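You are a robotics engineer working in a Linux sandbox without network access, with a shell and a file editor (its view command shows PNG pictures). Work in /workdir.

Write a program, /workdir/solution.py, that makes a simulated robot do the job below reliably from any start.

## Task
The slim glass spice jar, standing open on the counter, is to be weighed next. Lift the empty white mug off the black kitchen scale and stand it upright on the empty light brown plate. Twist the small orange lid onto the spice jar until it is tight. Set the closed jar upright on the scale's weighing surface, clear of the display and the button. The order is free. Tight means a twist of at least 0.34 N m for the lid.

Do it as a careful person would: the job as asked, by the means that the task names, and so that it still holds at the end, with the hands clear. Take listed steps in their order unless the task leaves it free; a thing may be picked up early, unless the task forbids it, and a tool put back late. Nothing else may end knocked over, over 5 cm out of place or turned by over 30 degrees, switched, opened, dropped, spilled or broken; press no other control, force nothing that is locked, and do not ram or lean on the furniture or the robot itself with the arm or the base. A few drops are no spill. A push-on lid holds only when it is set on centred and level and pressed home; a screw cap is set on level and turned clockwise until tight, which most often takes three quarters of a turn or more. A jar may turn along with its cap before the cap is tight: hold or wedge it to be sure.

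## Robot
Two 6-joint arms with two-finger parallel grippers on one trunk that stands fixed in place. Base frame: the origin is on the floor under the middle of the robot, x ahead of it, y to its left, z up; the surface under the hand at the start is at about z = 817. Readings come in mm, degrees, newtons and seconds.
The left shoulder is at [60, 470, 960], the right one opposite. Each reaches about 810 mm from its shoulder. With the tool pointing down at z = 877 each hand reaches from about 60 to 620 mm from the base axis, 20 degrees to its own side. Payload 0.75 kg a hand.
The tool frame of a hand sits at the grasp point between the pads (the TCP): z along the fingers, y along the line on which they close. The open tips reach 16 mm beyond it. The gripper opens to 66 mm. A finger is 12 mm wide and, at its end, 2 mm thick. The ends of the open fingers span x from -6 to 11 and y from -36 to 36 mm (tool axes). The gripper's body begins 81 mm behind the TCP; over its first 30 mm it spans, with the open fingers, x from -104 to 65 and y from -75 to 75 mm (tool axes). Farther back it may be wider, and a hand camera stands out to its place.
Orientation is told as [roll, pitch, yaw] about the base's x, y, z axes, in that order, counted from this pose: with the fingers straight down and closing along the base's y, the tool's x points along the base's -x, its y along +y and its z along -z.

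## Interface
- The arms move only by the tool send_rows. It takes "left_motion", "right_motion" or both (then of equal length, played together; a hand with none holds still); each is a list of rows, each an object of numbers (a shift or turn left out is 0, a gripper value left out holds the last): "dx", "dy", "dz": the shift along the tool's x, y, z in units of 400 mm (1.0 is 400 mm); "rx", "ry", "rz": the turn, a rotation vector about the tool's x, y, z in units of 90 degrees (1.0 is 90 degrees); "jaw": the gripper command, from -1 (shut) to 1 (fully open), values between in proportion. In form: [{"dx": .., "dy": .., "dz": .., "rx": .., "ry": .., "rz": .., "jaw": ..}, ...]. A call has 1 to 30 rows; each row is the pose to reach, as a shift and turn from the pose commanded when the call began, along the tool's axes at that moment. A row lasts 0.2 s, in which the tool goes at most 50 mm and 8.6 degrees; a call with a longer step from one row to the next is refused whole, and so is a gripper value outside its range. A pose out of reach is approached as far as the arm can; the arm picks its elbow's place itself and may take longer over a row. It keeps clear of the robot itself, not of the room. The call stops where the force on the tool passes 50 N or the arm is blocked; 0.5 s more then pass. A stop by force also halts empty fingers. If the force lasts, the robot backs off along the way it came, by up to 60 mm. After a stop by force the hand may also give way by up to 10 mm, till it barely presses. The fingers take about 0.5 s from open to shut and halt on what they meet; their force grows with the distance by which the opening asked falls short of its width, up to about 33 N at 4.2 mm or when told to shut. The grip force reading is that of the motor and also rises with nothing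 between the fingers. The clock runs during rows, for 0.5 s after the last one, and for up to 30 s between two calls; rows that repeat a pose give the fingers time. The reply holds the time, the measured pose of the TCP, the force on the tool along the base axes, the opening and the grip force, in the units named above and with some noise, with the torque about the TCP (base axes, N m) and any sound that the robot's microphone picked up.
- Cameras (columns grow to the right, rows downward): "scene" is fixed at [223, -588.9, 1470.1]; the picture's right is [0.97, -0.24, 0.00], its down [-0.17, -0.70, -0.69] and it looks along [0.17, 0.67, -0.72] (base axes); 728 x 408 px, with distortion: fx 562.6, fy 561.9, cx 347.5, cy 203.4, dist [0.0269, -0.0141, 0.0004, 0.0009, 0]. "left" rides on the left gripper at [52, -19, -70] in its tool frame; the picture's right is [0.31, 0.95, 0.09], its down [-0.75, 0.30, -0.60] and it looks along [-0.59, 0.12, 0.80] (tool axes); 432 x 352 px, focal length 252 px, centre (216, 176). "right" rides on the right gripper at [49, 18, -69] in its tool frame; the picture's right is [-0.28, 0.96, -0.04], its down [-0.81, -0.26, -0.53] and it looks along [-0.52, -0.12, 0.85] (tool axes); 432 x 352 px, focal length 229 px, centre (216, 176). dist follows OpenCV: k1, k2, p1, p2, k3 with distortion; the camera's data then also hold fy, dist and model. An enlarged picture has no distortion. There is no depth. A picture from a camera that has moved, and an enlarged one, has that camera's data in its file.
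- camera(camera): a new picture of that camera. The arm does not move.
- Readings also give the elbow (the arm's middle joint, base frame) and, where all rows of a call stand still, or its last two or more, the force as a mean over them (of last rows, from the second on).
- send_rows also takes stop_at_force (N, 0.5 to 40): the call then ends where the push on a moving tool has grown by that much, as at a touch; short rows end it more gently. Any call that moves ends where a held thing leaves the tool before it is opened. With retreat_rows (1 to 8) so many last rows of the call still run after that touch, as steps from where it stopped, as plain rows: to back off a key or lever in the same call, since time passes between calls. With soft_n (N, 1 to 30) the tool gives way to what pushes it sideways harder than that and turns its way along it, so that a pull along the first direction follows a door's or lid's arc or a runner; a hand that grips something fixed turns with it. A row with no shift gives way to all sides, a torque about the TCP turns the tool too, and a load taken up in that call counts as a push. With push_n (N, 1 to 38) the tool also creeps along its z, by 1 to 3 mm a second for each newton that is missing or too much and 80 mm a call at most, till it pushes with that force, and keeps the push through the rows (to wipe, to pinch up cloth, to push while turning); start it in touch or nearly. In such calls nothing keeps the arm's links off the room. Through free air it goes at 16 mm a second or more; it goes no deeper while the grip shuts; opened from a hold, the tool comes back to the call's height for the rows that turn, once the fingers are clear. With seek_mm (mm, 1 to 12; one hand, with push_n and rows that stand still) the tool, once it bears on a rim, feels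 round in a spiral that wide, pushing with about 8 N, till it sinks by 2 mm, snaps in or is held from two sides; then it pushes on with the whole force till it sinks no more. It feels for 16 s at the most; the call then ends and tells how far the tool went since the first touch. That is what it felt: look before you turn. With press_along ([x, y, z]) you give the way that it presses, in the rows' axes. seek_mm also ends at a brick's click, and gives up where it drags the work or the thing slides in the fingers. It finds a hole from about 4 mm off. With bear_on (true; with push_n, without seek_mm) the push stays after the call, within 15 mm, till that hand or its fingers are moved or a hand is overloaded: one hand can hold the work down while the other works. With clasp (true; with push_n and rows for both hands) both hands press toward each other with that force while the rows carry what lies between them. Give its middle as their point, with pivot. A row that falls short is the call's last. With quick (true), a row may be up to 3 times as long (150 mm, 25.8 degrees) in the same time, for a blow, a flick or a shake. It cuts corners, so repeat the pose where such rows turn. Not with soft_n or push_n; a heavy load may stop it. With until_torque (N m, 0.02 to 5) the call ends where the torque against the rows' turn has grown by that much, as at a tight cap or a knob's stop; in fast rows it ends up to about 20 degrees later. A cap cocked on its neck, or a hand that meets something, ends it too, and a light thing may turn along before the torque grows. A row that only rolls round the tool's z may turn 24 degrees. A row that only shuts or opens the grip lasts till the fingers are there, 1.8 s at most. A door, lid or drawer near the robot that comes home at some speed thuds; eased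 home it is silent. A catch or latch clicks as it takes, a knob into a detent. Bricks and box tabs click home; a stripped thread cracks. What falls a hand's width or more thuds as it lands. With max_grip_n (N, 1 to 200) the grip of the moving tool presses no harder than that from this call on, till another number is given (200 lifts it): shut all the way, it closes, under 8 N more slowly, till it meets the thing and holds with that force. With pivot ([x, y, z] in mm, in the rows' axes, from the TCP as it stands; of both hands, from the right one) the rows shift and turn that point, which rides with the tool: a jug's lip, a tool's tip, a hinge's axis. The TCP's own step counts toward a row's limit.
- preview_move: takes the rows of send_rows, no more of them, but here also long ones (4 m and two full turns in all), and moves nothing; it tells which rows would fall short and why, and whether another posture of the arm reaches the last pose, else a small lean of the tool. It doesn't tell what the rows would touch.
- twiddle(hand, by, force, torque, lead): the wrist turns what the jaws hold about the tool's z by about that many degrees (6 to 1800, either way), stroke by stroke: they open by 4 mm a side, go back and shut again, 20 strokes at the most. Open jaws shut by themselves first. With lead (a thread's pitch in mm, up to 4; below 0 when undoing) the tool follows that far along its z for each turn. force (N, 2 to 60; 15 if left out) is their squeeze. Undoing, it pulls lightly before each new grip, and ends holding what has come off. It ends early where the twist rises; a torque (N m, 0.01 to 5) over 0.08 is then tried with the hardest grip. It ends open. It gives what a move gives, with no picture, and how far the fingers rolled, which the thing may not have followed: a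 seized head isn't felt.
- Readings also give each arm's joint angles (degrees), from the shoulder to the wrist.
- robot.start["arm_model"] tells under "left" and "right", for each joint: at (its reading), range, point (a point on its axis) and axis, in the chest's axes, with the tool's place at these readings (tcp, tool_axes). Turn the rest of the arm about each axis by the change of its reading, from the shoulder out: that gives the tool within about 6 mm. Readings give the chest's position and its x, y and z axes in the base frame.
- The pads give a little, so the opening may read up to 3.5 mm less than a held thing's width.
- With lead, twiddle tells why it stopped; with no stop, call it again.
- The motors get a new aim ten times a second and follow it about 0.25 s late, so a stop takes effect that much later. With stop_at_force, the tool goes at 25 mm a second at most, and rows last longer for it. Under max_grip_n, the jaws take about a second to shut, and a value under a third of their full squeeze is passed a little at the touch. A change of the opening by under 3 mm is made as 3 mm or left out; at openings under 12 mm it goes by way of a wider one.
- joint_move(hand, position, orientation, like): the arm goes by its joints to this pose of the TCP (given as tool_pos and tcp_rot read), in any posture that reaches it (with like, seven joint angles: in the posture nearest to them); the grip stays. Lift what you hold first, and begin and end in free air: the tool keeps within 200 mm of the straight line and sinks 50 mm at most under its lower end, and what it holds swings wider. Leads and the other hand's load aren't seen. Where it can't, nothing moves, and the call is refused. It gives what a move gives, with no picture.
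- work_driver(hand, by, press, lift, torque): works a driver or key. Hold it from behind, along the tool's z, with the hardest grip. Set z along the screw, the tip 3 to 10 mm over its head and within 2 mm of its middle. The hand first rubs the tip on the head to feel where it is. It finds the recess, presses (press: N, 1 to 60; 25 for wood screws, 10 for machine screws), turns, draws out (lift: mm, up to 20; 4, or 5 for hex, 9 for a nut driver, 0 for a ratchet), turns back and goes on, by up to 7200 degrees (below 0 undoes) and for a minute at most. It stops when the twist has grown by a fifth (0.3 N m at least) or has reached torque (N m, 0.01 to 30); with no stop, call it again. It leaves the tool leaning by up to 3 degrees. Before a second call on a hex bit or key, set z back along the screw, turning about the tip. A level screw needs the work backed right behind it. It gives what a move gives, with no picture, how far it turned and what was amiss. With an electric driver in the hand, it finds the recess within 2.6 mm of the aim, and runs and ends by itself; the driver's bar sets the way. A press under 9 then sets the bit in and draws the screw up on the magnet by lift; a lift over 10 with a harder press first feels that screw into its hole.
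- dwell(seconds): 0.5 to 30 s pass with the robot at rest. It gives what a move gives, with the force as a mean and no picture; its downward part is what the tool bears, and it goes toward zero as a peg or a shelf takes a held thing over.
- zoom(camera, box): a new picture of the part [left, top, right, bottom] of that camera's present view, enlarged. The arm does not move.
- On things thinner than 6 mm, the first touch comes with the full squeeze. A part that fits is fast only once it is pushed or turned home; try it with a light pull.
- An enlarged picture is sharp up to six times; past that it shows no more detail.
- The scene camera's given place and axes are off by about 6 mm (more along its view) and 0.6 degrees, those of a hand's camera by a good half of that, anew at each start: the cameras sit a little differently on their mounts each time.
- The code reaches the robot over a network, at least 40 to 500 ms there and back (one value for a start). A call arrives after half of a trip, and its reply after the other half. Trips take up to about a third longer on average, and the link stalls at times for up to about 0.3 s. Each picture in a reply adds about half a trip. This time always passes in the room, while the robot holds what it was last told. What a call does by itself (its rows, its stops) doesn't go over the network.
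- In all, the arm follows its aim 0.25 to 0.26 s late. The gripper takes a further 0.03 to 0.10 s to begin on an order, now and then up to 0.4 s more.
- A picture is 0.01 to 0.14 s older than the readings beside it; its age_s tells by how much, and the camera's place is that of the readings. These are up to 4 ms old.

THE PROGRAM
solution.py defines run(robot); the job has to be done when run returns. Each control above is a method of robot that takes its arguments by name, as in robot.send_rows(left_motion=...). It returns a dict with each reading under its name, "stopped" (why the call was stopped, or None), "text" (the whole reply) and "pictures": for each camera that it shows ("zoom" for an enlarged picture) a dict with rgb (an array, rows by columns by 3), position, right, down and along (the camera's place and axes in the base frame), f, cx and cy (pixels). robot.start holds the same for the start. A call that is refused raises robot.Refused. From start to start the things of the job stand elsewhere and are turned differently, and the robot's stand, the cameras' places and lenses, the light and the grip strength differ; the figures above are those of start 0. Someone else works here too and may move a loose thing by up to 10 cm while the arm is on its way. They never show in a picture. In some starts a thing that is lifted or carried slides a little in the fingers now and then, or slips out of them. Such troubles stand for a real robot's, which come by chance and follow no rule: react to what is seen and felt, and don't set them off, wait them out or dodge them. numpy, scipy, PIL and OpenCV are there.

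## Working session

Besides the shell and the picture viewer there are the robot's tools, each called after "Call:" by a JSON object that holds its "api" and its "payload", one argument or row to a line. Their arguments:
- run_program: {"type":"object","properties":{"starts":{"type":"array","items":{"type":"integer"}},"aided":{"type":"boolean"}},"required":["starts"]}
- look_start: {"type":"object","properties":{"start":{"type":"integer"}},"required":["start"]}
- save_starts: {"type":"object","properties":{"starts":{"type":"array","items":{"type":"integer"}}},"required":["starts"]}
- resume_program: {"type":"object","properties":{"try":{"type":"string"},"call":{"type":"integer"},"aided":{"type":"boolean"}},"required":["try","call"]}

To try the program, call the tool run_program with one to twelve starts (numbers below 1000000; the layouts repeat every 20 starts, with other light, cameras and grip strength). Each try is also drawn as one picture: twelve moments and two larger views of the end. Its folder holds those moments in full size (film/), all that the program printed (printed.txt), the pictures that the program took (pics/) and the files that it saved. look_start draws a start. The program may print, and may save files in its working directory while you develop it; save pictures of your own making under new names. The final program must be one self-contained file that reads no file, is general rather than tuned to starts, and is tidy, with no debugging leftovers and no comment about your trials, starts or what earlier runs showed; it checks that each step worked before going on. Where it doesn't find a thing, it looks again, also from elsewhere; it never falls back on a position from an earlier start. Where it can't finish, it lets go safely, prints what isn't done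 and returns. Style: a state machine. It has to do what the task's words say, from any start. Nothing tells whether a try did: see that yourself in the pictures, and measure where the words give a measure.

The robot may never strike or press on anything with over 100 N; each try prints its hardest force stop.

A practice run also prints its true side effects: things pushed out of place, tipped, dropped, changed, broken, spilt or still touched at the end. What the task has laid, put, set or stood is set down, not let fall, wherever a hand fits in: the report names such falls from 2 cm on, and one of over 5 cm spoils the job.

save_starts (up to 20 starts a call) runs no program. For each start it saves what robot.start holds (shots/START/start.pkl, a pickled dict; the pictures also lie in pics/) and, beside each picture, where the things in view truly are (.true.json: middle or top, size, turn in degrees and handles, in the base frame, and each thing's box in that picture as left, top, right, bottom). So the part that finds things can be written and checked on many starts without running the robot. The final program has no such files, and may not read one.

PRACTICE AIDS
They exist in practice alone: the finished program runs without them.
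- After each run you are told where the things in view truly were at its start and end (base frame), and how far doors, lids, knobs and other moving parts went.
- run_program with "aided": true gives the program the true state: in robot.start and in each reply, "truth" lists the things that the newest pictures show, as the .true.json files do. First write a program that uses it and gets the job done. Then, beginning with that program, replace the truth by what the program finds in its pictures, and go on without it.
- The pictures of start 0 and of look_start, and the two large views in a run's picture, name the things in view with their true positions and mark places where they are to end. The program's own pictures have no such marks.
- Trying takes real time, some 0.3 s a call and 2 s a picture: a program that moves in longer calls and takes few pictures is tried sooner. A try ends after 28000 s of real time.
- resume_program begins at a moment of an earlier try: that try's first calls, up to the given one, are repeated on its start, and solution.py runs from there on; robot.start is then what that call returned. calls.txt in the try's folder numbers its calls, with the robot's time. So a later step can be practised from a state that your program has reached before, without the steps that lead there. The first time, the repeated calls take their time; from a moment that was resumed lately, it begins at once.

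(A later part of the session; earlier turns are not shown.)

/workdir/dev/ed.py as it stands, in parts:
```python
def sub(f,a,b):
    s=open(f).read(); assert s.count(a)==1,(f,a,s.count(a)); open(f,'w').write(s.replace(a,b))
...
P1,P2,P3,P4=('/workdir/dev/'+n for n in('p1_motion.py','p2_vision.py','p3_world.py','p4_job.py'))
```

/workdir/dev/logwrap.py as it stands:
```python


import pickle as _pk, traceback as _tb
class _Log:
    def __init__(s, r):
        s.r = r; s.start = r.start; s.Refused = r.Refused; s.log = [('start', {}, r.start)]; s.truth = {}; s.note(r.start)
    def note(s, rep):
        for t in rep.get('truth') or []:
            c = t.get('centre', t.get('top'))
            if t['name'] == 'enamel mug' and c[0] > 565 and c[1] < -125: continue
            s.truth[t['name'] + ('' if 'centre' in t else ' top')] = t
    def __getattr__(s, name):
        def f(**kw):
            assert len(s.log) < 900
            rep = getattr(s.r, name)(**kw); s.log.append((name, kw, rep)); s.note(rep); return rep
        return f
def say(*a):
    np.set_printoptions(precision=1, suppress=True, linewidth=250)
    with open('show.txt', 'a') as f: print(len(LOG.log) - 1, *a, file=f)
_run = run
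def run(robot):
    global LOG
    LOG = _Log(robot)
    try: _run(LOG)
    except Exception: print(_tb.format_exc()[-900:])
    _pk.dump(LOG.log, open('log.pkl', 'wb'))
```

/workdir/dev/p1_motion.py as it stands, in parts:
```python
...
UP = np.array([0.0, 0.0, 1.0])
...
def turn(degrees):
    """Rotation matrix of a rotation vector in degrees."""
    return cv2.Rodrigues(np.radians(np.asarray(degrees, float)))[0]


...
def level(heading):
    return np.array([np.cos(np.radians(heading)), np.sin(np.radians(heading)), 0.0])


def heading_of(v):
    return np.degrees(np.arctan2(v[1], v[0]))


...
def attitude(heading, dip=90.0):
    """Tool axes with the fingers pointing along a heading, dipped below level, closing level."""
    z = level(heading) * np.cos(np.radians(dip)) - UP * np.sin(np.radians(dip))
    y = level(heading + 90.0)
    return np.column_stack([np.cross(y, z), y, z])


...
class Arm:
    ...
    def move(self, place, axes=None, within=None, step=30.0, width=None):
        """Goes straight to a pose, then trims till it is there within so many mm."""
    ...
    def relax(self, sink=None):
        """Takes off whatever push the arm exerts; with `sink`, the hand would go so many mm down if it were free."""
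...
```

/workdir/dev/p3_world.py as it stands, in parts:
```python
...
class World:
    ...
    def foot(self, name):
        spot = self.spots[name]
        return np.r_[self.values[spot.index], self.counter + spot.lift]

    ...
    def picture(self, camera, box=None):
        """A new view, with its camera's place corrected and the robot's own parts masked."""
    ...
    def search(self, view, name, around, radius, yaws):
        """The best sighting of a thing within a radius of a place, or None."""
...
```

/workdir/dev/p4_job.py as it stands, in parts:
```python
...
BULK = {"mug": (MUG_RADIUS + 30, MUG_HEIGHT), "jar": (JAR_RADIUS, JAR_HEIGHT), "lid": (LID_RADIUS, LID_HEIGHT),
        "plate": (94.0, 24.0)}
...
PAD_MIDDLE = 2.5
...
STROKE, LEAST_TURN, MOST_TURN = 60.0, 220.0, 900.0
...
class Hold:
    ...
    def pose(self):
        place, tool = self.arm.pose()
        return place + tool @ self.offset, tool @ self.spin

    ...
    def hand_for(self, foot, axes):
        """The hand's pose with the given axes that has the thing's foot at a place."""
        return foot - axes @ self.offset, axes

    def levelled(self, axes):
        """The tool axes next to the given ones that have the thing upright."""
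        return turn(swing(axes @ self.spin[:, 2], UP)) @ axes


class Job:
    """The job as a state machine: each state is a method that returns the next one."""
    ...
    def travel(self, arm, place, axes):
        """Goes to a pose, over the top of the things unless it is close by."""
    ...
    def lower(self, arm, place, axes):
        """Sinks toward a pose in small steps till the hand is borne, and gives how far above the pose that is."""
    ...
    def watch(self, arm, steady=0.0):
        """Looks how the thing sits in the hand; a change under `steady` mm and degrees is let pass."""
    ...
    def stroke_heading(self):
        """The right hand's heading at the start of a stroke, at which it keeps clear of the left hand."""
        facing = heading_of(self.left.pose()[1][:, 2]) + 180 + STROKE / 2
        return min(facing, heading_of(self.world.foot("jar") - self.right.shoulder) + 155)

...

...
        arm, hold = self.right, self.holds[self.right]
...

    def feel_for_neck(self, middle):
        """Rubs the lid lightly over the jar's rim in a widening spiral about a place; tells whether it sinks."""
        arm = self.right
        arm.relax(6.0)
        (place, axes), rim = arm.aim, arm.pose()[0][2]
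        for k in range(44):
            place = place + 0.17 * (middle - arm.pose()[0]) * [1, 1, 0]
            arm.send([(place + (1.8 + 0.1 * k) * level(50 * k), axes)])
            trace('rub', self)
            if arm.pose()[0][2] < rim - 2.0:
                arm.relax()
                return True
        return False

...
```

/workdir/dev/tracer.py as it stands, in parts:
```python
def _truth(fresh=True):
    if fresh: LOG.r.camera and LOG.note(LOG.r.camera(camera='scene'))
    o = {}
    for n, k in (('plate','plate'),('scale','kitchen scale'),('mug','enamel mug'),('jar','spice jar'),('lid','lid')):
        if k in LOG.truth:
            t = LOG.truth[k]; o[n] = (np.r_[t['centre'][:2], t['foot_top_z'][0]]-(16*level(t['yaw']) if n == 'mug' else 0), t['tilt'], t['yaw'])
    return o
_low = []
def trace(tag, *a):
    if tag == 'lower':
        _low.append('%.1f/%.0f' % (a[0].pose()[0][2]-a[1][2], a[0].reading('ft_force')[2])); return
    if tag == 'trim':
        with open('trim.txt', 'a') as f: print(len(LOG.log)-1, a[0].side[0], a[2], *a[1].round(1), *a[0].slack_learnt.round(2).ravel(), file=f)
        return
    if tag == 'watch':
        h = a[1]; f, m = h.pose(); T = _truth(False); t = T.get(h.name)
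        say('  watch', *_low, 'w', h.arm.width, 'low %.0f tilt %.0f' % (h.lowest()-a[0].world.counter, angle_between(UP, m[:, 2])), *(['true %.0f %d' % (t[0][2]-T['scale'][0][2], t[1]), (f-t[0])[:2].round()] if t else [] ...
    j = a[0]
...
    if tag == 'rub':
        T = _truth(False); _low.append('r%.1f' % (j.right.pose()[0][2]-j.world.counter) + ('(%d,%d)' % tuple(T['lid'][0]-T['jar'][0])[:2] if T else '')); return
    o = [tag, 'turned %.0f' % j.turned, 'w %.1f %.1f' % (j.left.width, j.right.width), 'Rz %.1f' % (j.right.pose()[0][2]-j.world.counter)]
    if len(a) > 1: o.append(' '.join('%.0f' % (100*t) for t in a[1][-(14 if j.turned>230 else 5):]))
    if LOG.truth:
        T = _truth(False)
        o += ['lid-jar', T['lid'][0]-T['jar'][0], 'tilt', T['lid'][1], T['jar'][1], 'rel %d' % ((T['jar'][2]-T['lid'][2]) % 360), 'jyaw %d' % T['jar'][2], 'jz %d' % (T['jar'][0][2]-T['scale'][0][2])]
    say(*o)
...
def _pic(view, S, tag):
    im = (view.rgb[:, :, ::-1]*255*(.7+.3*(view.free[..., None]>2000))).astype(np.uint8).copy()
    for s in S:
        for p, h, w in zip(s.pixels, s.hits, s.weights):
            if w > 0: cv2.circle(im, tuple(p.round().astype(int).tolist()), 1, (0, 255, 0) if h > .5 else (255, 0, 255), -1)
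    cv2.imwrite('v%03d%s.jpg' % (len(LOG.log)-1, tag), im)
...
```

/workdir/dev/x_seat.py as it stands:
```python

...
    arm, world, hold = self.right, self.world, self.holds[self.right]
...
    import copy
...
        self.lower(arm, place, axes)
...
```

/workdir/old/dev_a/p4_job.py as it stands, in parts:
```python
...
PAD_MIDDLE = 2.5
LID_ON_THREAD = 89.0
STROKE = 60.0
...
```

View /workdir/tmp/v.png

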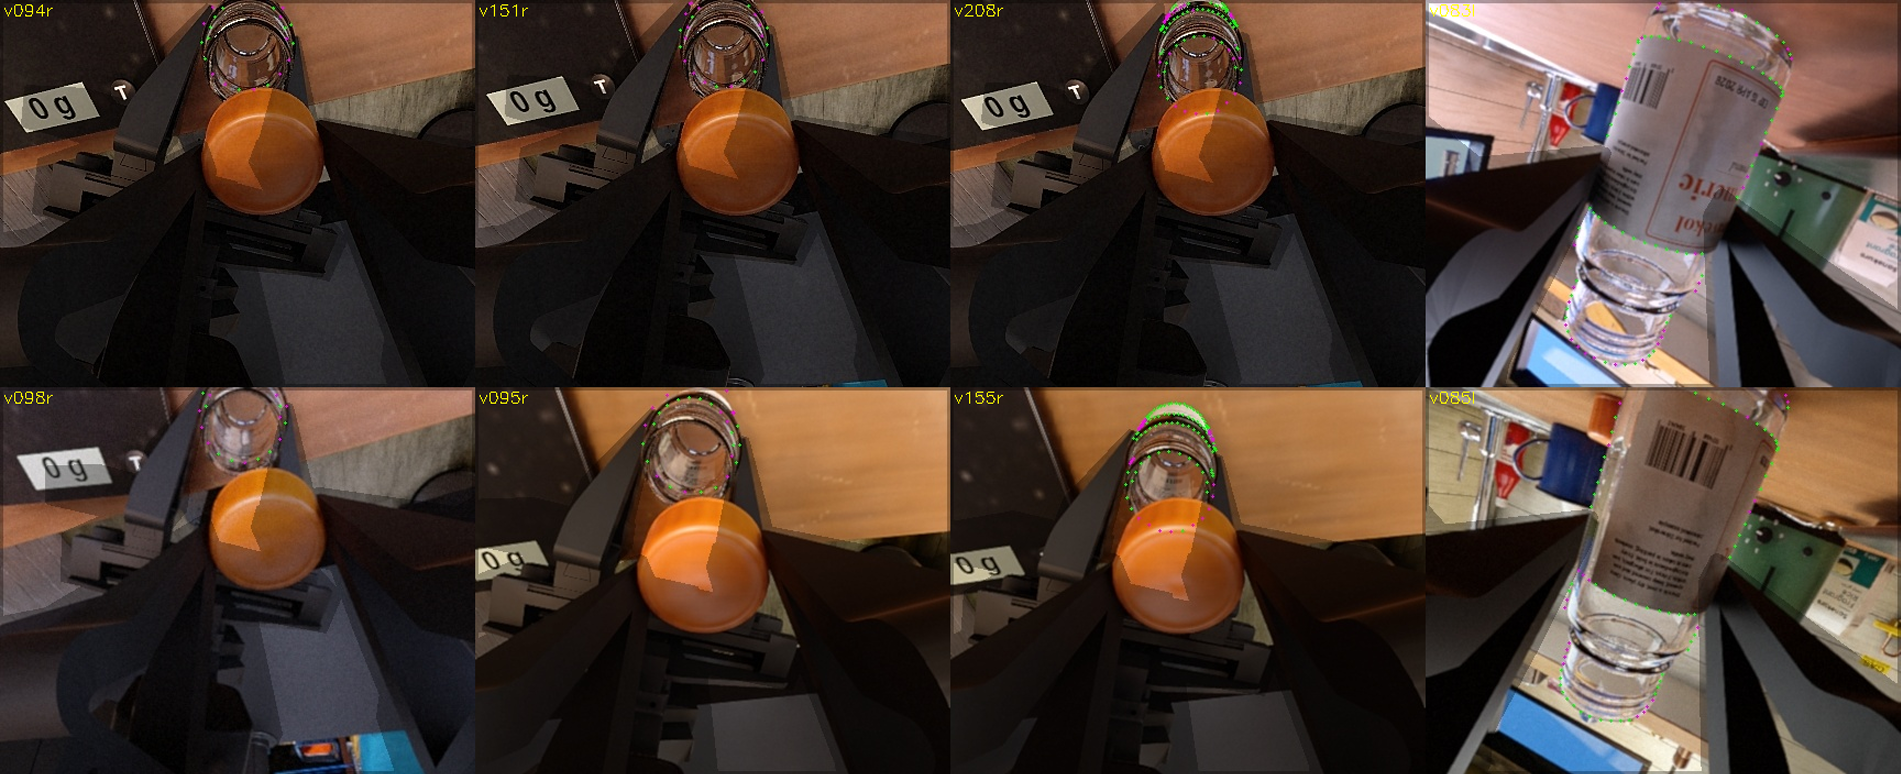

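```bash
cd /workdir/dev && python3 - <<'EOF'
from ed import *
sub(P4,'    def feel_for_neck(','''    def hook_on(self, neck, axes):
        """Dips the tilted lid's low edge beside the neck, draws it against the neck, and levels the lid over it."""
        arm, hold = self.right, self.holds[self.right]
        low = level(heading_of(neck - arm.shoulder) - 90)
        tilted = turn(LID_TILT * np.cross(UP, low)) @ axes
        arm.move(*hold.hand_for(neck + 5 * low + 9 * UP, tilted), 1.3)
        trace('hook', self)
        for aside, down, tool in ((5, 3, tilted), (-5, 6, tilted), (-3, 10, axes)):
            arm.move(*hold.hand_for(neck + aside * low - down * UP, tool), step=2.0)
            trace('hook', self)

    def feel_for_neck(''')
sub(P4,'LID_ON_THREAD = 89.0','LID_ON_THREAD, LID_TILT = 89.0, 13.0')
sub('/workdir/dev/tracer.py',"    if tag == 'rub':","    if tag == 'hook':\n        T = _truth(False); _low.append('h%.0f' % (j.holds[j.right].pose()[0][2]-j.world.counter) + ('(%d,%d,%d;%d,%d)' % (*(T['lid'][0]-T['jar'][0]), T['lid'][1], T['jar'][1]) if T else '')); return\n    if tag == 'rub':")
open('x_seat.py','w').write('''

def _seat(self):
    arm, world, hold = self.right, self.world, self.holds[self.right]
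    axes = hold.levelled(attitude(self.stroke_heading()))
    import copy
    for dx, dy, z in ((-24,0,125), (0,45,125), (0,-45,125), (-15,55,135), (-15,-55,135), (0,40,112), (0,-40,112)):
        place, _ = hold.hand_for(world.foot("jar") + z * UP, axes)
        if (dx, dy) == (-24, 0): self.travel(arm, place + dx * axes[:, 0], axes); self.watch(arm)
        else: arm.move(place + dx * axes[:, 0] + dy * axes[:, 1], axes, 9.0)
        v = world.picture('right'); s = world.search(v, 'jar', world.foot('jar'), 12, [0]); _pic(v, [s] if s else [], 'r')
        T = _truth(False); e = hold.pose()[0] - T['lid'][0]
        say('view', dx, dy, z, *(['%.2f %.2f' % (s.merit, s.shown), s.foot - T['jar'][0] - e] if s else []), 'prior', world.foot('jar') - T['jar'][0] - e)
    axes = hold.levelled(axes)
    for a, b in ((0,0), (3,0), (0,3), (-3,0), (0,-3), (2,2), (-2,-2), (2,-2), (-2,2), (0,5), (5,0), (0,-5), (-5,0)):
        T = _truth(False); neck = T['jar'][0] + hold.pose()[0] - T['lid'][0]; neck[2] = world.counter + 100
        h = heading_of(neck - arm.shoulder); neck = neck + a * level(h - 90) + b * level(h)
        self.hook_on(neck, axes)
        arm.relax(); here = arm.pose()[0]
        place = np.r_[here[:2], hold.hand_for(neck - 11 * UP, axes)[0][2]]
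        _low.insert(0, str((a, b)))
        self.lower(arm, place, axes)
        say('     jar moved', _truth(False)['jar'][0] - T['jar'][0])
        arm.relax(); arm.move(place + 25 * UP, axes, 3.0, step=8); self.watch(arm); axes = hold.levelled(axes)
Job.seat_lid = _seat
def _choose(self): return self.hold_jar
Job.choose = _choose
BULK['mug'] = (43, 80)
''')
EOF
sed -i '/^def _choose/d; /^Job.choose/d; /^BULK/d' x_seat.py; cd ..; cat dev/p1_motion.py dev/p2_vision.py dev/p3_world.py dev/p4_job.py dev/tracer.py dev/x_seat.py dev/logwrap.py > solution.py; python3 -m py_compile solution.py
```

```text
(no output)
```

Call:
{"api": "run_program", "payload": {
  "starts": [63,52],
  "aided": true
}}

```text
start 63: the program ran to its end; ended at 330 s after 261 calls; force stops 0; side effects: spice jar is still touched; spice jar/cap is still touched; picture: runs/021_start63/film.png
truly, at the start (base frame, mm): enamel mug middle [442.0, -50.0, 885.0], turned 75.0 degrees; plate top [533.0, 205.0, 836.0], turned -117.0 degrees; spice jar middle [330.0, -174.0, 877.0], turned -164.0 degrees; kitchen scale tare button middle [323.0, -91.0, 846.0], slid to -0.0 (shut 0.0, open 2.0); kitchen scale middle [421.0, -60.0, 836.0], turned -105.0 degrees; lid middle [434.0, -245.0, 836.0], turned 125.0 degrees; enamel mug middle [601.0, -295.0, 867.0], turned 146.0 degrees; plate middle [533.0, 205.0, 839.0], turned -117.0 degrees; enamel mug middle [597.0, -420.0, 867.0], turned -144.0 degrees; teaspoon middle [587.0, -174.0, 834.0], turned 45.0 degrees; toaster browning dial middle [696.0, -171.0, 865.0], turned to 100.0 degrees (shut 0.0, open 250.0); toaster cancel button middle [704.0, -112.0, 865.0], slid to -0.0 (shut 0.0, open 2.0); dish brush middle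 [306.0, -671.0, 847.0], turned 75.0 degrees
truly, at the end (base frame, mm): enamel mug middle [543.0, 219.0, 876.0], turned 76.0 degrees; plate top [536.0, 204.0, 836.0], turned -117.0 degrees; spice jar middle [329.0, -175.0, 879.0], turned -167.0 degrees; kitchen scale pan top [438.0, -65.0, 845.0], turned -105.0 degrees; lid middle [325.0, -174.0, 949.0], turned 125.0 degrees; kitchen scale tare button middle [323.0, -91.0, 846.0], slid to -0.0 (shut 0.0, open 2.0); kitchen scale middle [421.0, -60.0, 836.0], turned -105.0 degrees; teaspoon middle [587.0, -174.0, 834.0], turned 45.0 degrees; enamel mug middle [601.0, -295.0, 867.0], turned 146.0 degrees; toaster browning dial middle [696.0, -171.0, 865.0], turned to 100.0 degrees (shut 0.0, open 250.0); enamel mug middle [597.0, -420.0, 867.0], turned -144.0 degrees; toaster cancel button middle [704.0, -112.0, 865.0], slid to -0.0 (shut 0.0, open 2.0); plate middle [536.0, 204.0, 839.0], turned -117.0 degrees
truly, parts that move: kitchen scale tare button slides from 0 (shut) to 2 (open) mm: -0 at the start, -0 to -0 on the way, -0 at the end; toaster browning dial turns from 0 (shut) to 250 (open) degrees: 100 at the start, 100 to 100 on the way, 100 at the end; toaster cancel button slides from 0 (shut) to 2 (open) mm: -0 at the start, -0 to -0 on the way, -0 at the end; toaster lever slides from 0 (shut) to 76 (open) mm: -0 at the start, -0 to -0 on the way, -0 at the end; kettle switch turns from 0 (shut) to 14 (open) degrees: 0 at the start, 0 to 0 on the way, 0 at the end; kettle lid turns from 0 (shut) to 82 (open) degrees: -0 at the start, -0 to -0 on the way, -0 at the end; timer dial turns from 0 (shut) to 355 (open) degrees: 0 at the start, 0 to 0 on the way, 0 at the end; utensil drawer slides from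 0 (shut) to 380 (open) mm: 0 at the start, 0 to 0 on the way, 0 at the end
Not done: twist the lid on tight; set the jar on the scale

start 52: the program ran to its end; ended at 422 s after 326 calls; force stops 0; side effects: spice jar is still touched; spice jar/cap is still touched; picture: runs/021_start52/film.png
truly, at the start (base frame, mm): enamel mug middle [419.0, 74.0, 874.0], turned 98.0 degrees; plate top [359.0, 332.0, 825.0], turned -132.0 degrees; spice jar middle [405.0, -68.0, 866.0], turned -30.0 degrees; kitchen scale pan top [422.0, 59.0, 834.0], turned -82.0 degrees; plate middle [359.0, 332.0, 828.0], turned -132.0 degrees; kitchen scale middle [404.0, 56.0, 825.0], turned -82.0 degrees; kitchen scale tare button middle [326.0, -10.0, 836.0], slid to -0.0 (shut 0.0, open 2.0); lid middle [520.0, -89.0, 825.0], turned 152.0 degrees; teaspoon middle [583.0, -2.0, 824.0], turned 106.0 degrees; enamel mug middle [635.0, -145.0, 856.0], turned 157.0 degrees; enamel mug middle [655.0, -269.0, 856.0], turned -133.0 degrees; measuring jug middle [553.0, 569.0, 889.0], turned -18.0 degrees; toaster browning dial middle [706.0, -6.0, 854.0], turned to 100.0 degrees (shut 0.0, open 250.0); timer dial middle [744.0, 366.0, 864.0], turned to 0.0 degrees (shut 0.0, open 355.0)
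truly, at the end (base frame, mm): enamel mug middle [358.0, 344.0, 865.0], turned 99.0 degrees; spice jar middle [408.0, -69.0, 867.0], turned -34.0 degrees; kitchen scale pan top [422.0, 59.0, 834.0], turned -82.0 degrees; lid middle [406.0, -61.0, 938.0], turned 24.0 degrees; kitchen scale tare button middle [326.0, -10.0, 836.0], slid to -0.0 (shut 0.0, open 2.0); kitchen scale middle [404.0, 56.0, 825.0], turned -82.0 degrees; teaspoon middle [583.0, -2.0, 824.0], turned 106.0 degrees; enamel mug middle [635.0, -145.0, 856.0], turned 157.0 degrees; utensil drawer middle [532.0, -88.0, 633.0], slid to 0.0 (shut 0.0, open 380.0); toaster browning dial middle [706.0, -6.0, 854.0], turned to 100.0 degrees (shut 0.0, open 250.0); enamel mug middle [655.0, -269.0, 856.0], turned -133.0 degrees; toaster cancel button middle [702.0, 54.0, 854.0], slid to -0.0 (shut 0.0, open 2.0); plate middle [359.0, 332.0, 828.0], turned -132.0 degrees; toaster lever middle [811.0, 37.0, 943.0], slid to -0.0 (shut 0.0, open 76.0); kettle switch middle [824.0, -106.0, 854.0], turned to 0.0 degrees (shut 0.0, open 14.0); middle galley drawer middle [531.0, -88.0, 449.0], slid to 0.0 (shut 0.0, open 380.0)
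truly, parts that move: kitchen scale tare button slides from 0 (shut) to 2 (open) mm: -0 at the start, -0 to 0.2 on the way, -0 at the end; toaster browning dial turns from 0 (shut) to 250 (open) degrees: 100 at the start, 100 to 100 on the way, 100 at the end; timer dial turns from 0 (shut) to 355 (open) degrees: 0 at the start, 0 to 0 on the way, 0 at the end; kettle switch turns from 0 (shut) to 14 (open) degrees: 0 at the start, 0 to 0 on the way, 0 at the end; utensil drawer slides from 0 (shut) to 380 (open) mm: 0 at the start, 0 to 0 on the way, 0 at the end; kettle lid turns from 0 (shut) to 82 (open) degrees: -0 at the start, -0 to -0 on the way, -0 at the end; toaster cancel button slides from 0 (shut) to 2 (open) mm: -0 at the start, -0 to -0 on the way, -0 at the end; toaster lever slides from 0 (shut) to 76 (open) mm: -0 at the start, -0 to -0 on the way, -0 at the end
_seat: the right arm cannot reach [386. -24. 962.]
_seat: the right arm cannot reach [380. -15. 961.]
Not done: twist the lid on tight; set the jar on the scale
```

```bash
cd /workdir; for s in 63 52; do sed -n '/== take_lid/,$p' runs/021_start$s/show.txt | grep -E 'view|lower' | sed -E 's/lower (-?[0-9]+\.[0-9])[0-9]*/\1/; s/ -?[0-9.]+\/-?[0-9]+//g; s/  +/ /g' | cut -c1-150; done
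```

```text
89 view -24 0 125 0.35 0.49 [ 2.8 0.7 -3.3] prior [-0.6 0.9 -2.7]
91 view 0 45 125 0.48 0.84 [-0.3 0.4 -1.9] prior [-0.4 0.6 -2.5]
93 view 0 -45 125 0.48 0.57 [-0.2 -0.1 -1.6] prior [-0.1 0.2 -1.7]
95 view -15 55 135 0.51 0.90 [ 0.8 0.3 -0.8] prior [ 0.2 0.7 -2.3]
97 view -15 -55 135 prior [ 0.2 0.6 -2.4]
99 view 0 40 112 0.46 0.78 [-0. 0.1 -3. ] prior [ 0.1 0.7 -3.2]
101 view 0 -40 112 0.51 0.59 [ 0.3 -0.6 -2.5] prior [ 0.5 -0. -2.6]
115 2.1 (0, 0) h108(4,-4,100;13,0) h101(4,-3,93;13,0) h95(1,-1,87;13,0) h91(0,2,88;2,2)
125 1.4 (3, 0) h109(7,-7,102;13,2) h101(7,-7,94;13,2) h100(7,-5,94;13,2) h90(-1,2,88;2,2)
138 1.9 (0, 3) h110(7,-3,102;13,2) h101(6,-4,93;13,2) h100(5,-3,94;12,2) h102(1,2,100;1,2)
148 2.1 (-3, 0) h109(2,-3,100;12,2) h100(2,-1,92;13,1) h95(0,-1,88;12,1) h91(-2,2,89;3,3)
162 2.2 (0, -3) h109(3,-6,102;12,3) h102(4,-6,97;12,3) h101(3,-3,95;12,3) h94(-2,2,91;2,3)
174 1.8 (2, 2) h109(7,-5,102;12,3) h101(6,-4,95;12,2) h101(5,-3,95;12,2) h102(-1,3,101;2,2)
185 1.7 (-2, -2) h110(3,-4,102;12,2) h101(4,-4,95;13,2) h95(0,0,88;12,2) h91(0,1,88;2,2)
199 1.3 (2, -2) h109(6,-7,101;12,2) h101(6,-7,95;13,2) h100(6,-5,94;12,1) h97(-2,2,95;2,1)
211 1.3 (-2, 2) h108(4,-3,101;12,1) h100(4,-2,93;13,1) h94(1,0,87;12,1) h90(-1,1,88;2,2)
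221 13.3 (0, 5) h108(8,-1,100;12,2) h100(6,-3,93;13,2) h100(4,-3,94;11,2) h102(-2,6,100;2,2)
234 1.3 (5, 0) h108(8,-9,101;13,1) h102(6,-9,95;13,1) h100(7,-7,94;12,1) h101(-1,1,99;1,1)
248 1.4 (0, -5) h109(1,-8,101;12,1) h103(3,-8,96;13,1) h101(4,-4,95;12,1) h94(-1,1,91;2,1)
258 0.9 (-5, 0) h109(2,0,100;13,1) h95(0,-1,89;13,1) h94(0,-1,88;11,1) h90(-1,2,88;2,2)
101 view -24 0 125 prior [-0.7 -1.2 -0.4]
103 view 0 45 125 0.56 0.90 [-0.5 -0.6 -0.1] prior [-1.7 -1.2 -0.9]
138 view -24 0 125 prior [-5. 8.5 -1.2]
140 view 0 45 125 0.55 0.92 [-0.4 -0.8 -2. ] prior [-6. 8. -2.4]
175 view -24 0 125 0.34 0.80 [-2.6 0.3 -2.4] prior [ 0.3 0.2 -1.2]
177 view 0 45 125 0.51 0.78 [-0. -0.5 -1.1] prior [ 0.1 -0.2 -1.6]
179 view 0 -45 125 0.53 0.75 [ 1. -0.1 -2.4] prior [ 1.9 0. -1.3]
181 view -15 55 135 0.58 0.91 [-0.3 -0.7 -1.7] prior [ 0. -0.7 -1.3]
183 view -15 -55 135 prior [ 1.5 -0.1 -0.8]
185 view 0 40 112 0.50 0.74 [ 0.1 -0.8 -1. ] prior [ 0.4 -0.5 -1.5]
187 view 0 -40 112 0.51 0.72 [ 1.7 -0.4 -2. ] prior [ 2.2 -0.2 -1. ]
195 12.6 (0, 0) h108(5,-2,102;167,7) h105(5,-3,100;167,7) h105(6,-2,100;167,7) h102(0,3,100;179,0)
205 8.7 (3, 0) h108(9,-6,104;166,1) h99(10,-6,96;165,1) h99(9,-5,96;166,0) h97(-1,3,100;179,0)
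215 12.9 (0, 3) h108(7,-2,101;167,1) h104(8,-2,97;167,1) h104(9,-1,98;167,1) h102(5,2,100;178,0)
226 8.4 (-3, 0) h109(4,-3,106;166,1) h101(5,-2,98;166,0) h101(5,-3,98;166,0) h97(-6,6,101;179,0)
237 8.2 (0, -3) h107(3,-7,104;166,1) h100(3,-8,97;166,1) h100(3,-7,97;166,0) h97(-4,0,100;179,0)
248 12.7 (2, 2) h108(8,-3,101;167,1) h104(8,-3,97;167,1) h104(8,-3,98;167,0) h102(4,0,100;178,1)
259 8.5 (-2, -2) h109(3,-6,106;166,1) h101(3,-6,98;166,1) h100(4,-5,98;167,0) h97(-6,2,100;179,0)
269 12.9 (2, -2) h108(4,-5,101;167,1) h104(7,-6,97;167,1) h104(7,-5,97;167,0) h102(4,-3,100;178,0)
279 8.5 (-2, 2) h107(5,-2,104;166,1) h101(6,-1,98;166,1) h100(7,0,98;166,0) h97(-2,5,100;179,0)
290 13.0 (0, 5) h110(8,0,102;167,1) h105(9,0,98;167,0) h105(10,1,98;167,0) h102(5,4,100;178,0)
300 8.3 (5, 0) h110(9,-7,107;166,1) h99(9,-8,96;166,0) h99(10,-7,96;166,0) h97(1,-1,100;180,0)
312 13.3 (0, -5) h110(1,-7,102;167,1) h105(3,-8,97;167,1) h105(3,-8,98;167,0) h103(-1,-5,100;178,0)
323 13.2 (-5, 0) h109(1,-1,101;167,1) h106(1,-1,99;167,0) h106(3,0,99;167,0) h103(-1,7,100;178,0)
```

```bash
cd /workdir && ls dev && wc -l dev/p*.py && cat dev/build.sh && cat dev/p1_motion.py
```

```text
an1.py
an10.py
an11.py
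an12.py
an13.py
an14.py
an15.py
an2.py
an20.py
an21.py
an22.py
an23.py
an24.py
an25.py
an26.py
an27.py
an28.py
an29.py
an3.py
an4.py
an5.py
an6.py
an7.py
an8.py
an9.py
base.py
brief.sh
build.sh
cal_dev.py
clear.py
dv.py
e1.py
e2.py
e3.py
e4.py
e5.py
e6.py
ed.py
inh.py
last.sh
logwrap.py
mont.py
p1_motion.py
p2_vision.py
p3_world.py
p4_job.py
plan20.py
reach.py
replay.py
t1.py
t2.py
t3.py
t_common.py
tr.py
tracer.py
tt.py
vis0.py
w.sh
x_seat.py
  284 dev/p1_motion.py
  187 dev/p2_vision.py
  408 dev/p3_world.py
  587 dev/p4_job.py
   13 dev/plan20.py
 1479 total
#!/bin/sh
cd /workdir; cat dev/p1_motion.py dev/p2_vision.py dev/p3_world.py dev/p4_job.py dev/tracer.py dev/logwrap.py > solution.py; python3 -m py_compile solution.py
from contextlib import suppress

import cv2
import numpy as np
from scipy.linalg import block_diag
from scipy.spatial.transform import Rotation

UP = np.array([0.0, 0.0, 1.0])
TOOL_DOWN = np.diag([-1.0, 1.0, -1.0])
JAW_OPEN = 66.0
TIP = 16.0


class Trouble(Exception):
    """A step did not work out."""


def unit(v):
    return v / (np.linalg.norm(v, axis=-1, keepdims=True) + 1e-12)


def turn(degrees):
    """Rotation matrix of a rotation vector in degrees."""
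    return cv2.Rodrigues(np.radians(np.asarray(degrees, float)))[0]


def turn_vector(matrix):
    return Rotation.from_matrix(matrix).as_rotvec(degrees=True)


def swing(a, b):
    """The smallest rotation vector that takes direction a to direction b."""
    axis = np.cross(a, b)
    return unit(axis) * np.degrees(np.arctan2(np.linalg.norm(axis), a @ b))


def angle_between(a, b):
    return np.linalg.norm(swing(a, b))


def level(heading):
    return np.array([np.cos(np.radians(heading)), np.sin(np.radians(heading)), 0.0])


def heading_of(v):
    return np.degrees(np.arctan2(v[1], v[0]))


def wrap(angle):
    return (angle + 180.0) % 360.0 - 180.0


def attitude(heading, dip=90.0):
    """Tool axes with the fingers pointing along a heading, dipped below level, closing level."""
    z = level(heading) * np.cos(np.radians(dip)) - UP * np.sin(np.radians(dip))
    y = level(heading + 90.0)
    return np.column_stack([np.cross(y, z), y, z])


def orthonormal(matrix):
    u, _, v = np.linalg.svd(matrix)
    return u @ v


class Arm:
    """Moves one arm in true coordinates, allowing for its joints' offsets and friction."""

    JOINTS = [0, 1, 3, 4, 5, 6]
    SLACK = np.array([[-0.15, -0.3, -0.55, -0.1, -0.2, -0.12], [0.15, 0.6, 0.15, 0.1, 0.08, 0.12]])
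    SLACK_BY_LOAD = np.array([[0.0, 0.25, 0.0, 0.2, 0.16, 0.0], [0.0, 0.1, 0.0, 0.2, 0.16, 0.0]])

    def __init__(self, link, side):
        self.link, self.side = link, side
        start = link.reading
        model = start["arm_model"][side]
        chest = orthonormal(np.array(start["chest axes"]).T)
        origin = np.array(start["chest position"])
        self.at = np.array(model["at"])[self.JOINTS]
        self.limits = np.array(model["range"])[self.JOINTS]
        self.points = np.array(model["point"])[self.JOINTS] @ chest.T + origin
        self.axes = unit(np.array(model["axis"])[self.JOINTS]) @ chest.T
        self.tcp = chest @ model["tcp"] + origin
        self.tool_axes = chest @ orthonormal(np.array(model["tool_axes"]).T)
        self.shoulder = self.points[1]
        self.hand_length = np.linalg.norm(self.tcp - self.points[4])
        self.upper_arm, self.forearm = (np.linalg.norm(self.points[2] - self.points[j]) for j in (1, 4))
        self.span = 0.98 * (self.upper_arm + self.forearm)
        self.stoop = angle_between(UP, self.points[2] - self.shoulder) + self.limits[1, 1] - self.at[1]
        self.errors, self.slack_learnt = np.zeros(12), np.zeros((2, 6))
        self.aim = self.read_pose()

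    def reading(self, name):
        return np.array(self.link.reading[f"{self.side}_{name}"], float)

    @property
    def width(self):
        return float(self.reading("grip_width"))

    def read_pose(self):
        spin = Rotation.from_euler("xyz", self.reading("tcp_rot"), degrees=True).as_matrix()
        return self.reading("tool_pos"), spin @ TOOL_DOWN

    def joints(self):
        return self.solve(*self.read_pose(), self.reading("joint angles")[self.JOINTS])[0]

    def error_terms(self, q):
        """The matrix that gives the joints' errors from their offsets and their sag under the hand's weight."""
        return np.hstack([np.eye(6), -np.diag(self.forward(q)[2][2])])

    def true_joints(self):
        q = self.joints()
        return q + self.error_terms(q) @ self.errors

    def pose(self):
        return self.forward(self.true_joints())[:2]

    def forward(self, q):
        """TCP position, tool axes and Jacobian (mm and degrees per degree)."""
        spin, shift = np.eye(3), np.zeros(3)
        axes, points = np.empty((6, 3)), np.empty((6, 3))
        for j in range(6):
            axes[j], points[j] = spin @ self.axes[j], spin @ self.points[j] + shift
            spin = spin @ turn(self.axes[j] * (q[j] - self.at[j]))
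            shift = points[j] - spin @ self.points[j]
        place = spin @ self.tcp + shift
        jacobian = np.vstack([np.radians(np.cross(axes, place - points)).T, axes.T])
        return place, spin @ self.tool_axes, jacobian

    def solve(self, place, axes, seed):
        """Joint angles near the seed for a pose, and whether the arm can take them."""
        q = np.array(seed, float)
        for _ in range(25):
            p, m, jacobian = self.forward(q)
            error = np.r_[place - p, turn_vector(axes @ m.T)]
            if np.abs(error).max() < 0.01:
                return q, bool(np.all((q > self.limits[:, 0] + 2) & (q < self.limits[:, 1] - 2)))
            step = np.linalg.solve(jacobian.T @ jacobian + 1e-4 * np.eye(6), jacobian.T @ error)
            q += step * min(1.0, 20.0 / np.abs(step).max())
        return q, False

    def plan(self, place, axes, step):
        """True joint angles along a straight line to a pose, or None if it is out of reach."""
        start = self.true_joints()
        p0, m0, _ = self.forward(start)
        lean = swing(m0[:, 2], axes[:, 2])
        roll = turn_vector((turn(lean) @ m0).T @ axes)[2]
        for roll in (roll, roll - np.copysign(360.0, roll)):
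            count = int(max(np.linalg.norm(place - p0) / step, np.hypot(np.linalg.norm(lean), roll) / 6.5)) + 1
            path = [start]
            for f in np.arange(1, count + 1) / count:
                q, reached = self.solve(p0 + f * (place - p0), turn(f * lean) @ m0 @ turn(f * roll * UP), path[-1])
                if not reached:
                    break
                path.append(q)
            else:
                return path
        return None

    def reaches(self, place, axes):
        """Whether the arm can take a pose with its elbow and wrist well bent and its joints off their stops."""
        wrist = place - self.hand_length * axes[:, 2] - self.shoulder
        distance, toward = np.linalg.norm(wrist), heading_of(wrist)
        if distance > self.span:
            return False
        bend = np.arccos((self.upper_arm ** 2 + distance ** 2 - self.forearm ** 2) / (2 * self.upper_arm * distance))
        stoop = angle_between(UP, wrist) - np.degrees(bend)
        elbow = self.upper_arm * attitude(toward, stoop - 90)[:, 2]
        return (stoop < self.stoop - 5 and 18 < angle_between(wrist - elbow, axes[:, 2]) < 120
                and abs(wrap(heading_of(axes[:, 1]) - 90 - toward)) < 163)

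    def nearest(self, place, axes):
        """The place itself, or the next one at its height toward the shoulder that is within reach."""
        wrist = place - self.hand_length * axes[:, 2] - self.shoulder
        excess = np.linalg.norm(wrist[:2]) - np.sqrt(self.span ** 2 - wrist[2] ** 2)
        return place - max(excess, 0.0) * unit(wrist * [1, 1, 0])

    def anchor(self):
        """Commands the present pose outright, so that the pose from which rows count is known exactly."""
        pose = self.read_pose()
        with suppress(Trouble):
            self.link.call("joint_move", hand=self.side, position=self.reading("tool_pos").tolist(),
                           orientation=self.reading("tcp_rot").tolist(), like=self.reading("joint angles").tolist())
            self.aim = pose

    def lead(self):
        """How far the joints' command lies ahead of their readings."""
        q = self.joints()
        place, axes, jacobian = self.forward(q)
        error = np.r_[self.aim[0] - place, turn_vector(self.aim[1] @ axes.T)]
        return np.linalg.solve(jacobian.T @ jacobian + 1e-3 * np.eye(6), jacobian.T @ error)

    def slack(self, q):
        """The leads below and above which the joints begin to move; they shift with the joints' load."""
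        return self.slack_learnt + self.SLACK + self.SLACK_BY_LOAD * self.forward(q)[2][2]

    def send(self, poses, width=None, **options):
        """Plays commanded poses, split into rows and calls that the robot takes."""
        fine, last = [], self.aim
        for place, axes in poses:
            spin = turn_vector(last[1].T @ axes)
            count = int(max(np.linalg.norm(place - last[0]) / 45.0, np.linalg.norm(spin) / 8.2)) + 1
            fine += [(last[0] + (place - last[0]) * k / count, last[1] @ turn(spin * k / count))
                     for k in range(1, count + 1)]
            last = (place, axes)
        for first in range(0, len(fine), 20):
            p0, m0 = self.aim
            rows = []
            for place, axes in fine[first:first + 20]:
                values = np.r_[m0.T @ (place - p0) / 400.0, turn_vector(m0.T @ axes) / 90.0]
                rows.append(dict(zip(("dx", "dy", "dz", "rx", "ry", "rz"), values.tolist())))
                if width is not None:
                    rows[-1]["jaw"] = float(np.clip(2.0 * width / JAW_OPEN - 1.0, -1.0, 1.0))
            reply = self.link.call("send_rows", **{f"{self.side}_motion": rows}, **options)
            self.aim = self.read_pose() if reply["stopped"] else (place, axes)
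            if reply["stopped"]:
                return reply["stopped"]
        return None

    def follow(self, path, width=None, settle=0):
        """Runs along true joint angles, leading each joint the way it moves, and then rests for some rows."""
        lead, poses = self.lead(), []
        creeping = not settle and np.abs(path[-1] - path[0])[:3].max() < 8.0
        for before, q in zip(path, path[1:]):
            low, high = self.slack(q)
            if creeping:
                low, high = np.minimum(low, lead), np.maximum(high, lead)
            lead = np.select([q - before > 0.03, q - before < -0.03], [high, low], np.clip(lead, low, high))
            poses.append(self.forward(q - self.error_terms(q - self.errors[:6]) @ self.errors + lead)[:2])
        stopped = self.send(poses + poses[-1:] * settle, width)
        if stopped:
            raise Trouble(f"the {self.side} arm was stopped: {stopped}")

    def move(self, place, axes=None, within=None, step=30.0, width=None):
        """Goes straight to a pose, then trims till it is there within so many mm."""
        axes = self.pose()[1] if axes is None else axes
        path = self.plan(place, axes, step)
        if path is None:
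            raise Trouble(f"the {self.side} arm cannot reach {np.round(place)}")
        self.follow(path, width, 2 if within else 0)
        for _ in range(8 if within else 0):
            p, m = self.pose()
            trace('trim', self, p - place, within)
            if np.linalg.norm((p - place) * [1, 1, 0.6]) < within and np.linalg.norm(turn_vector(m.T @ axes)) < 1 + within / 2:
                break
            self.trim(path[-1], within)

    def trim(self, goal, within):
        """Moves the joints that are off their goal, and learns their slack from where they stop."""
        q = self.true_joints()
        lever = np.linalg.norm(self.forward(q)[2], axis=0)
        error = np.where(np.abs(goal - q) > np.maximum(0.4 * within / lever, 0.04), goal - q, 0.0)
        self.follow([q, q + error], settle=1)
        left = goal - self.true_joints()
        stuck = left * error > 0.7 * error ** 2
        change = np.where(stuck, np.sign(error) * np.clip(np.abs(error), 0.12, 0.5), np.clip(0.7 * left, -0.3, 0.3))
        self.slack_learnt = np.clip(self.slack_learnt + change * [error < 0, error > 0], -1.6, 1.6)

    def relax(self, sink=None):
        """Takes off whatever push the arm exerts; with `sink`, the hand would go so many mm down if it were free."""
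        q = self.joints()
        low, high = self.slack(q)
        lead = (low + high) / 2
        if sink is not None:
            lead[1] = high[1] - sink / self.forward(q)[2][2, 1]
        self.send([self.forward(q + lead)[:2]])

    def jaws(self, width, force=200.0):
        return self.send([self.aim], width, max_grip_n=force)


class Link:
    """The line to the robot; keeps the newest readings."""

    def __init__(self, robot):
        self.robot, self.reading = robot, robot.start

    def call(self, name, **arguments):
        try:
            reply = getattr(self.robot, name)(**arguments)
        except self.robot.Refused as refusal:
            raise Trouble(f"{name} was refused: {refusal}") from refusal
        if "left_tool_pos" in reply:
            self.reading = reply
        return reply
```

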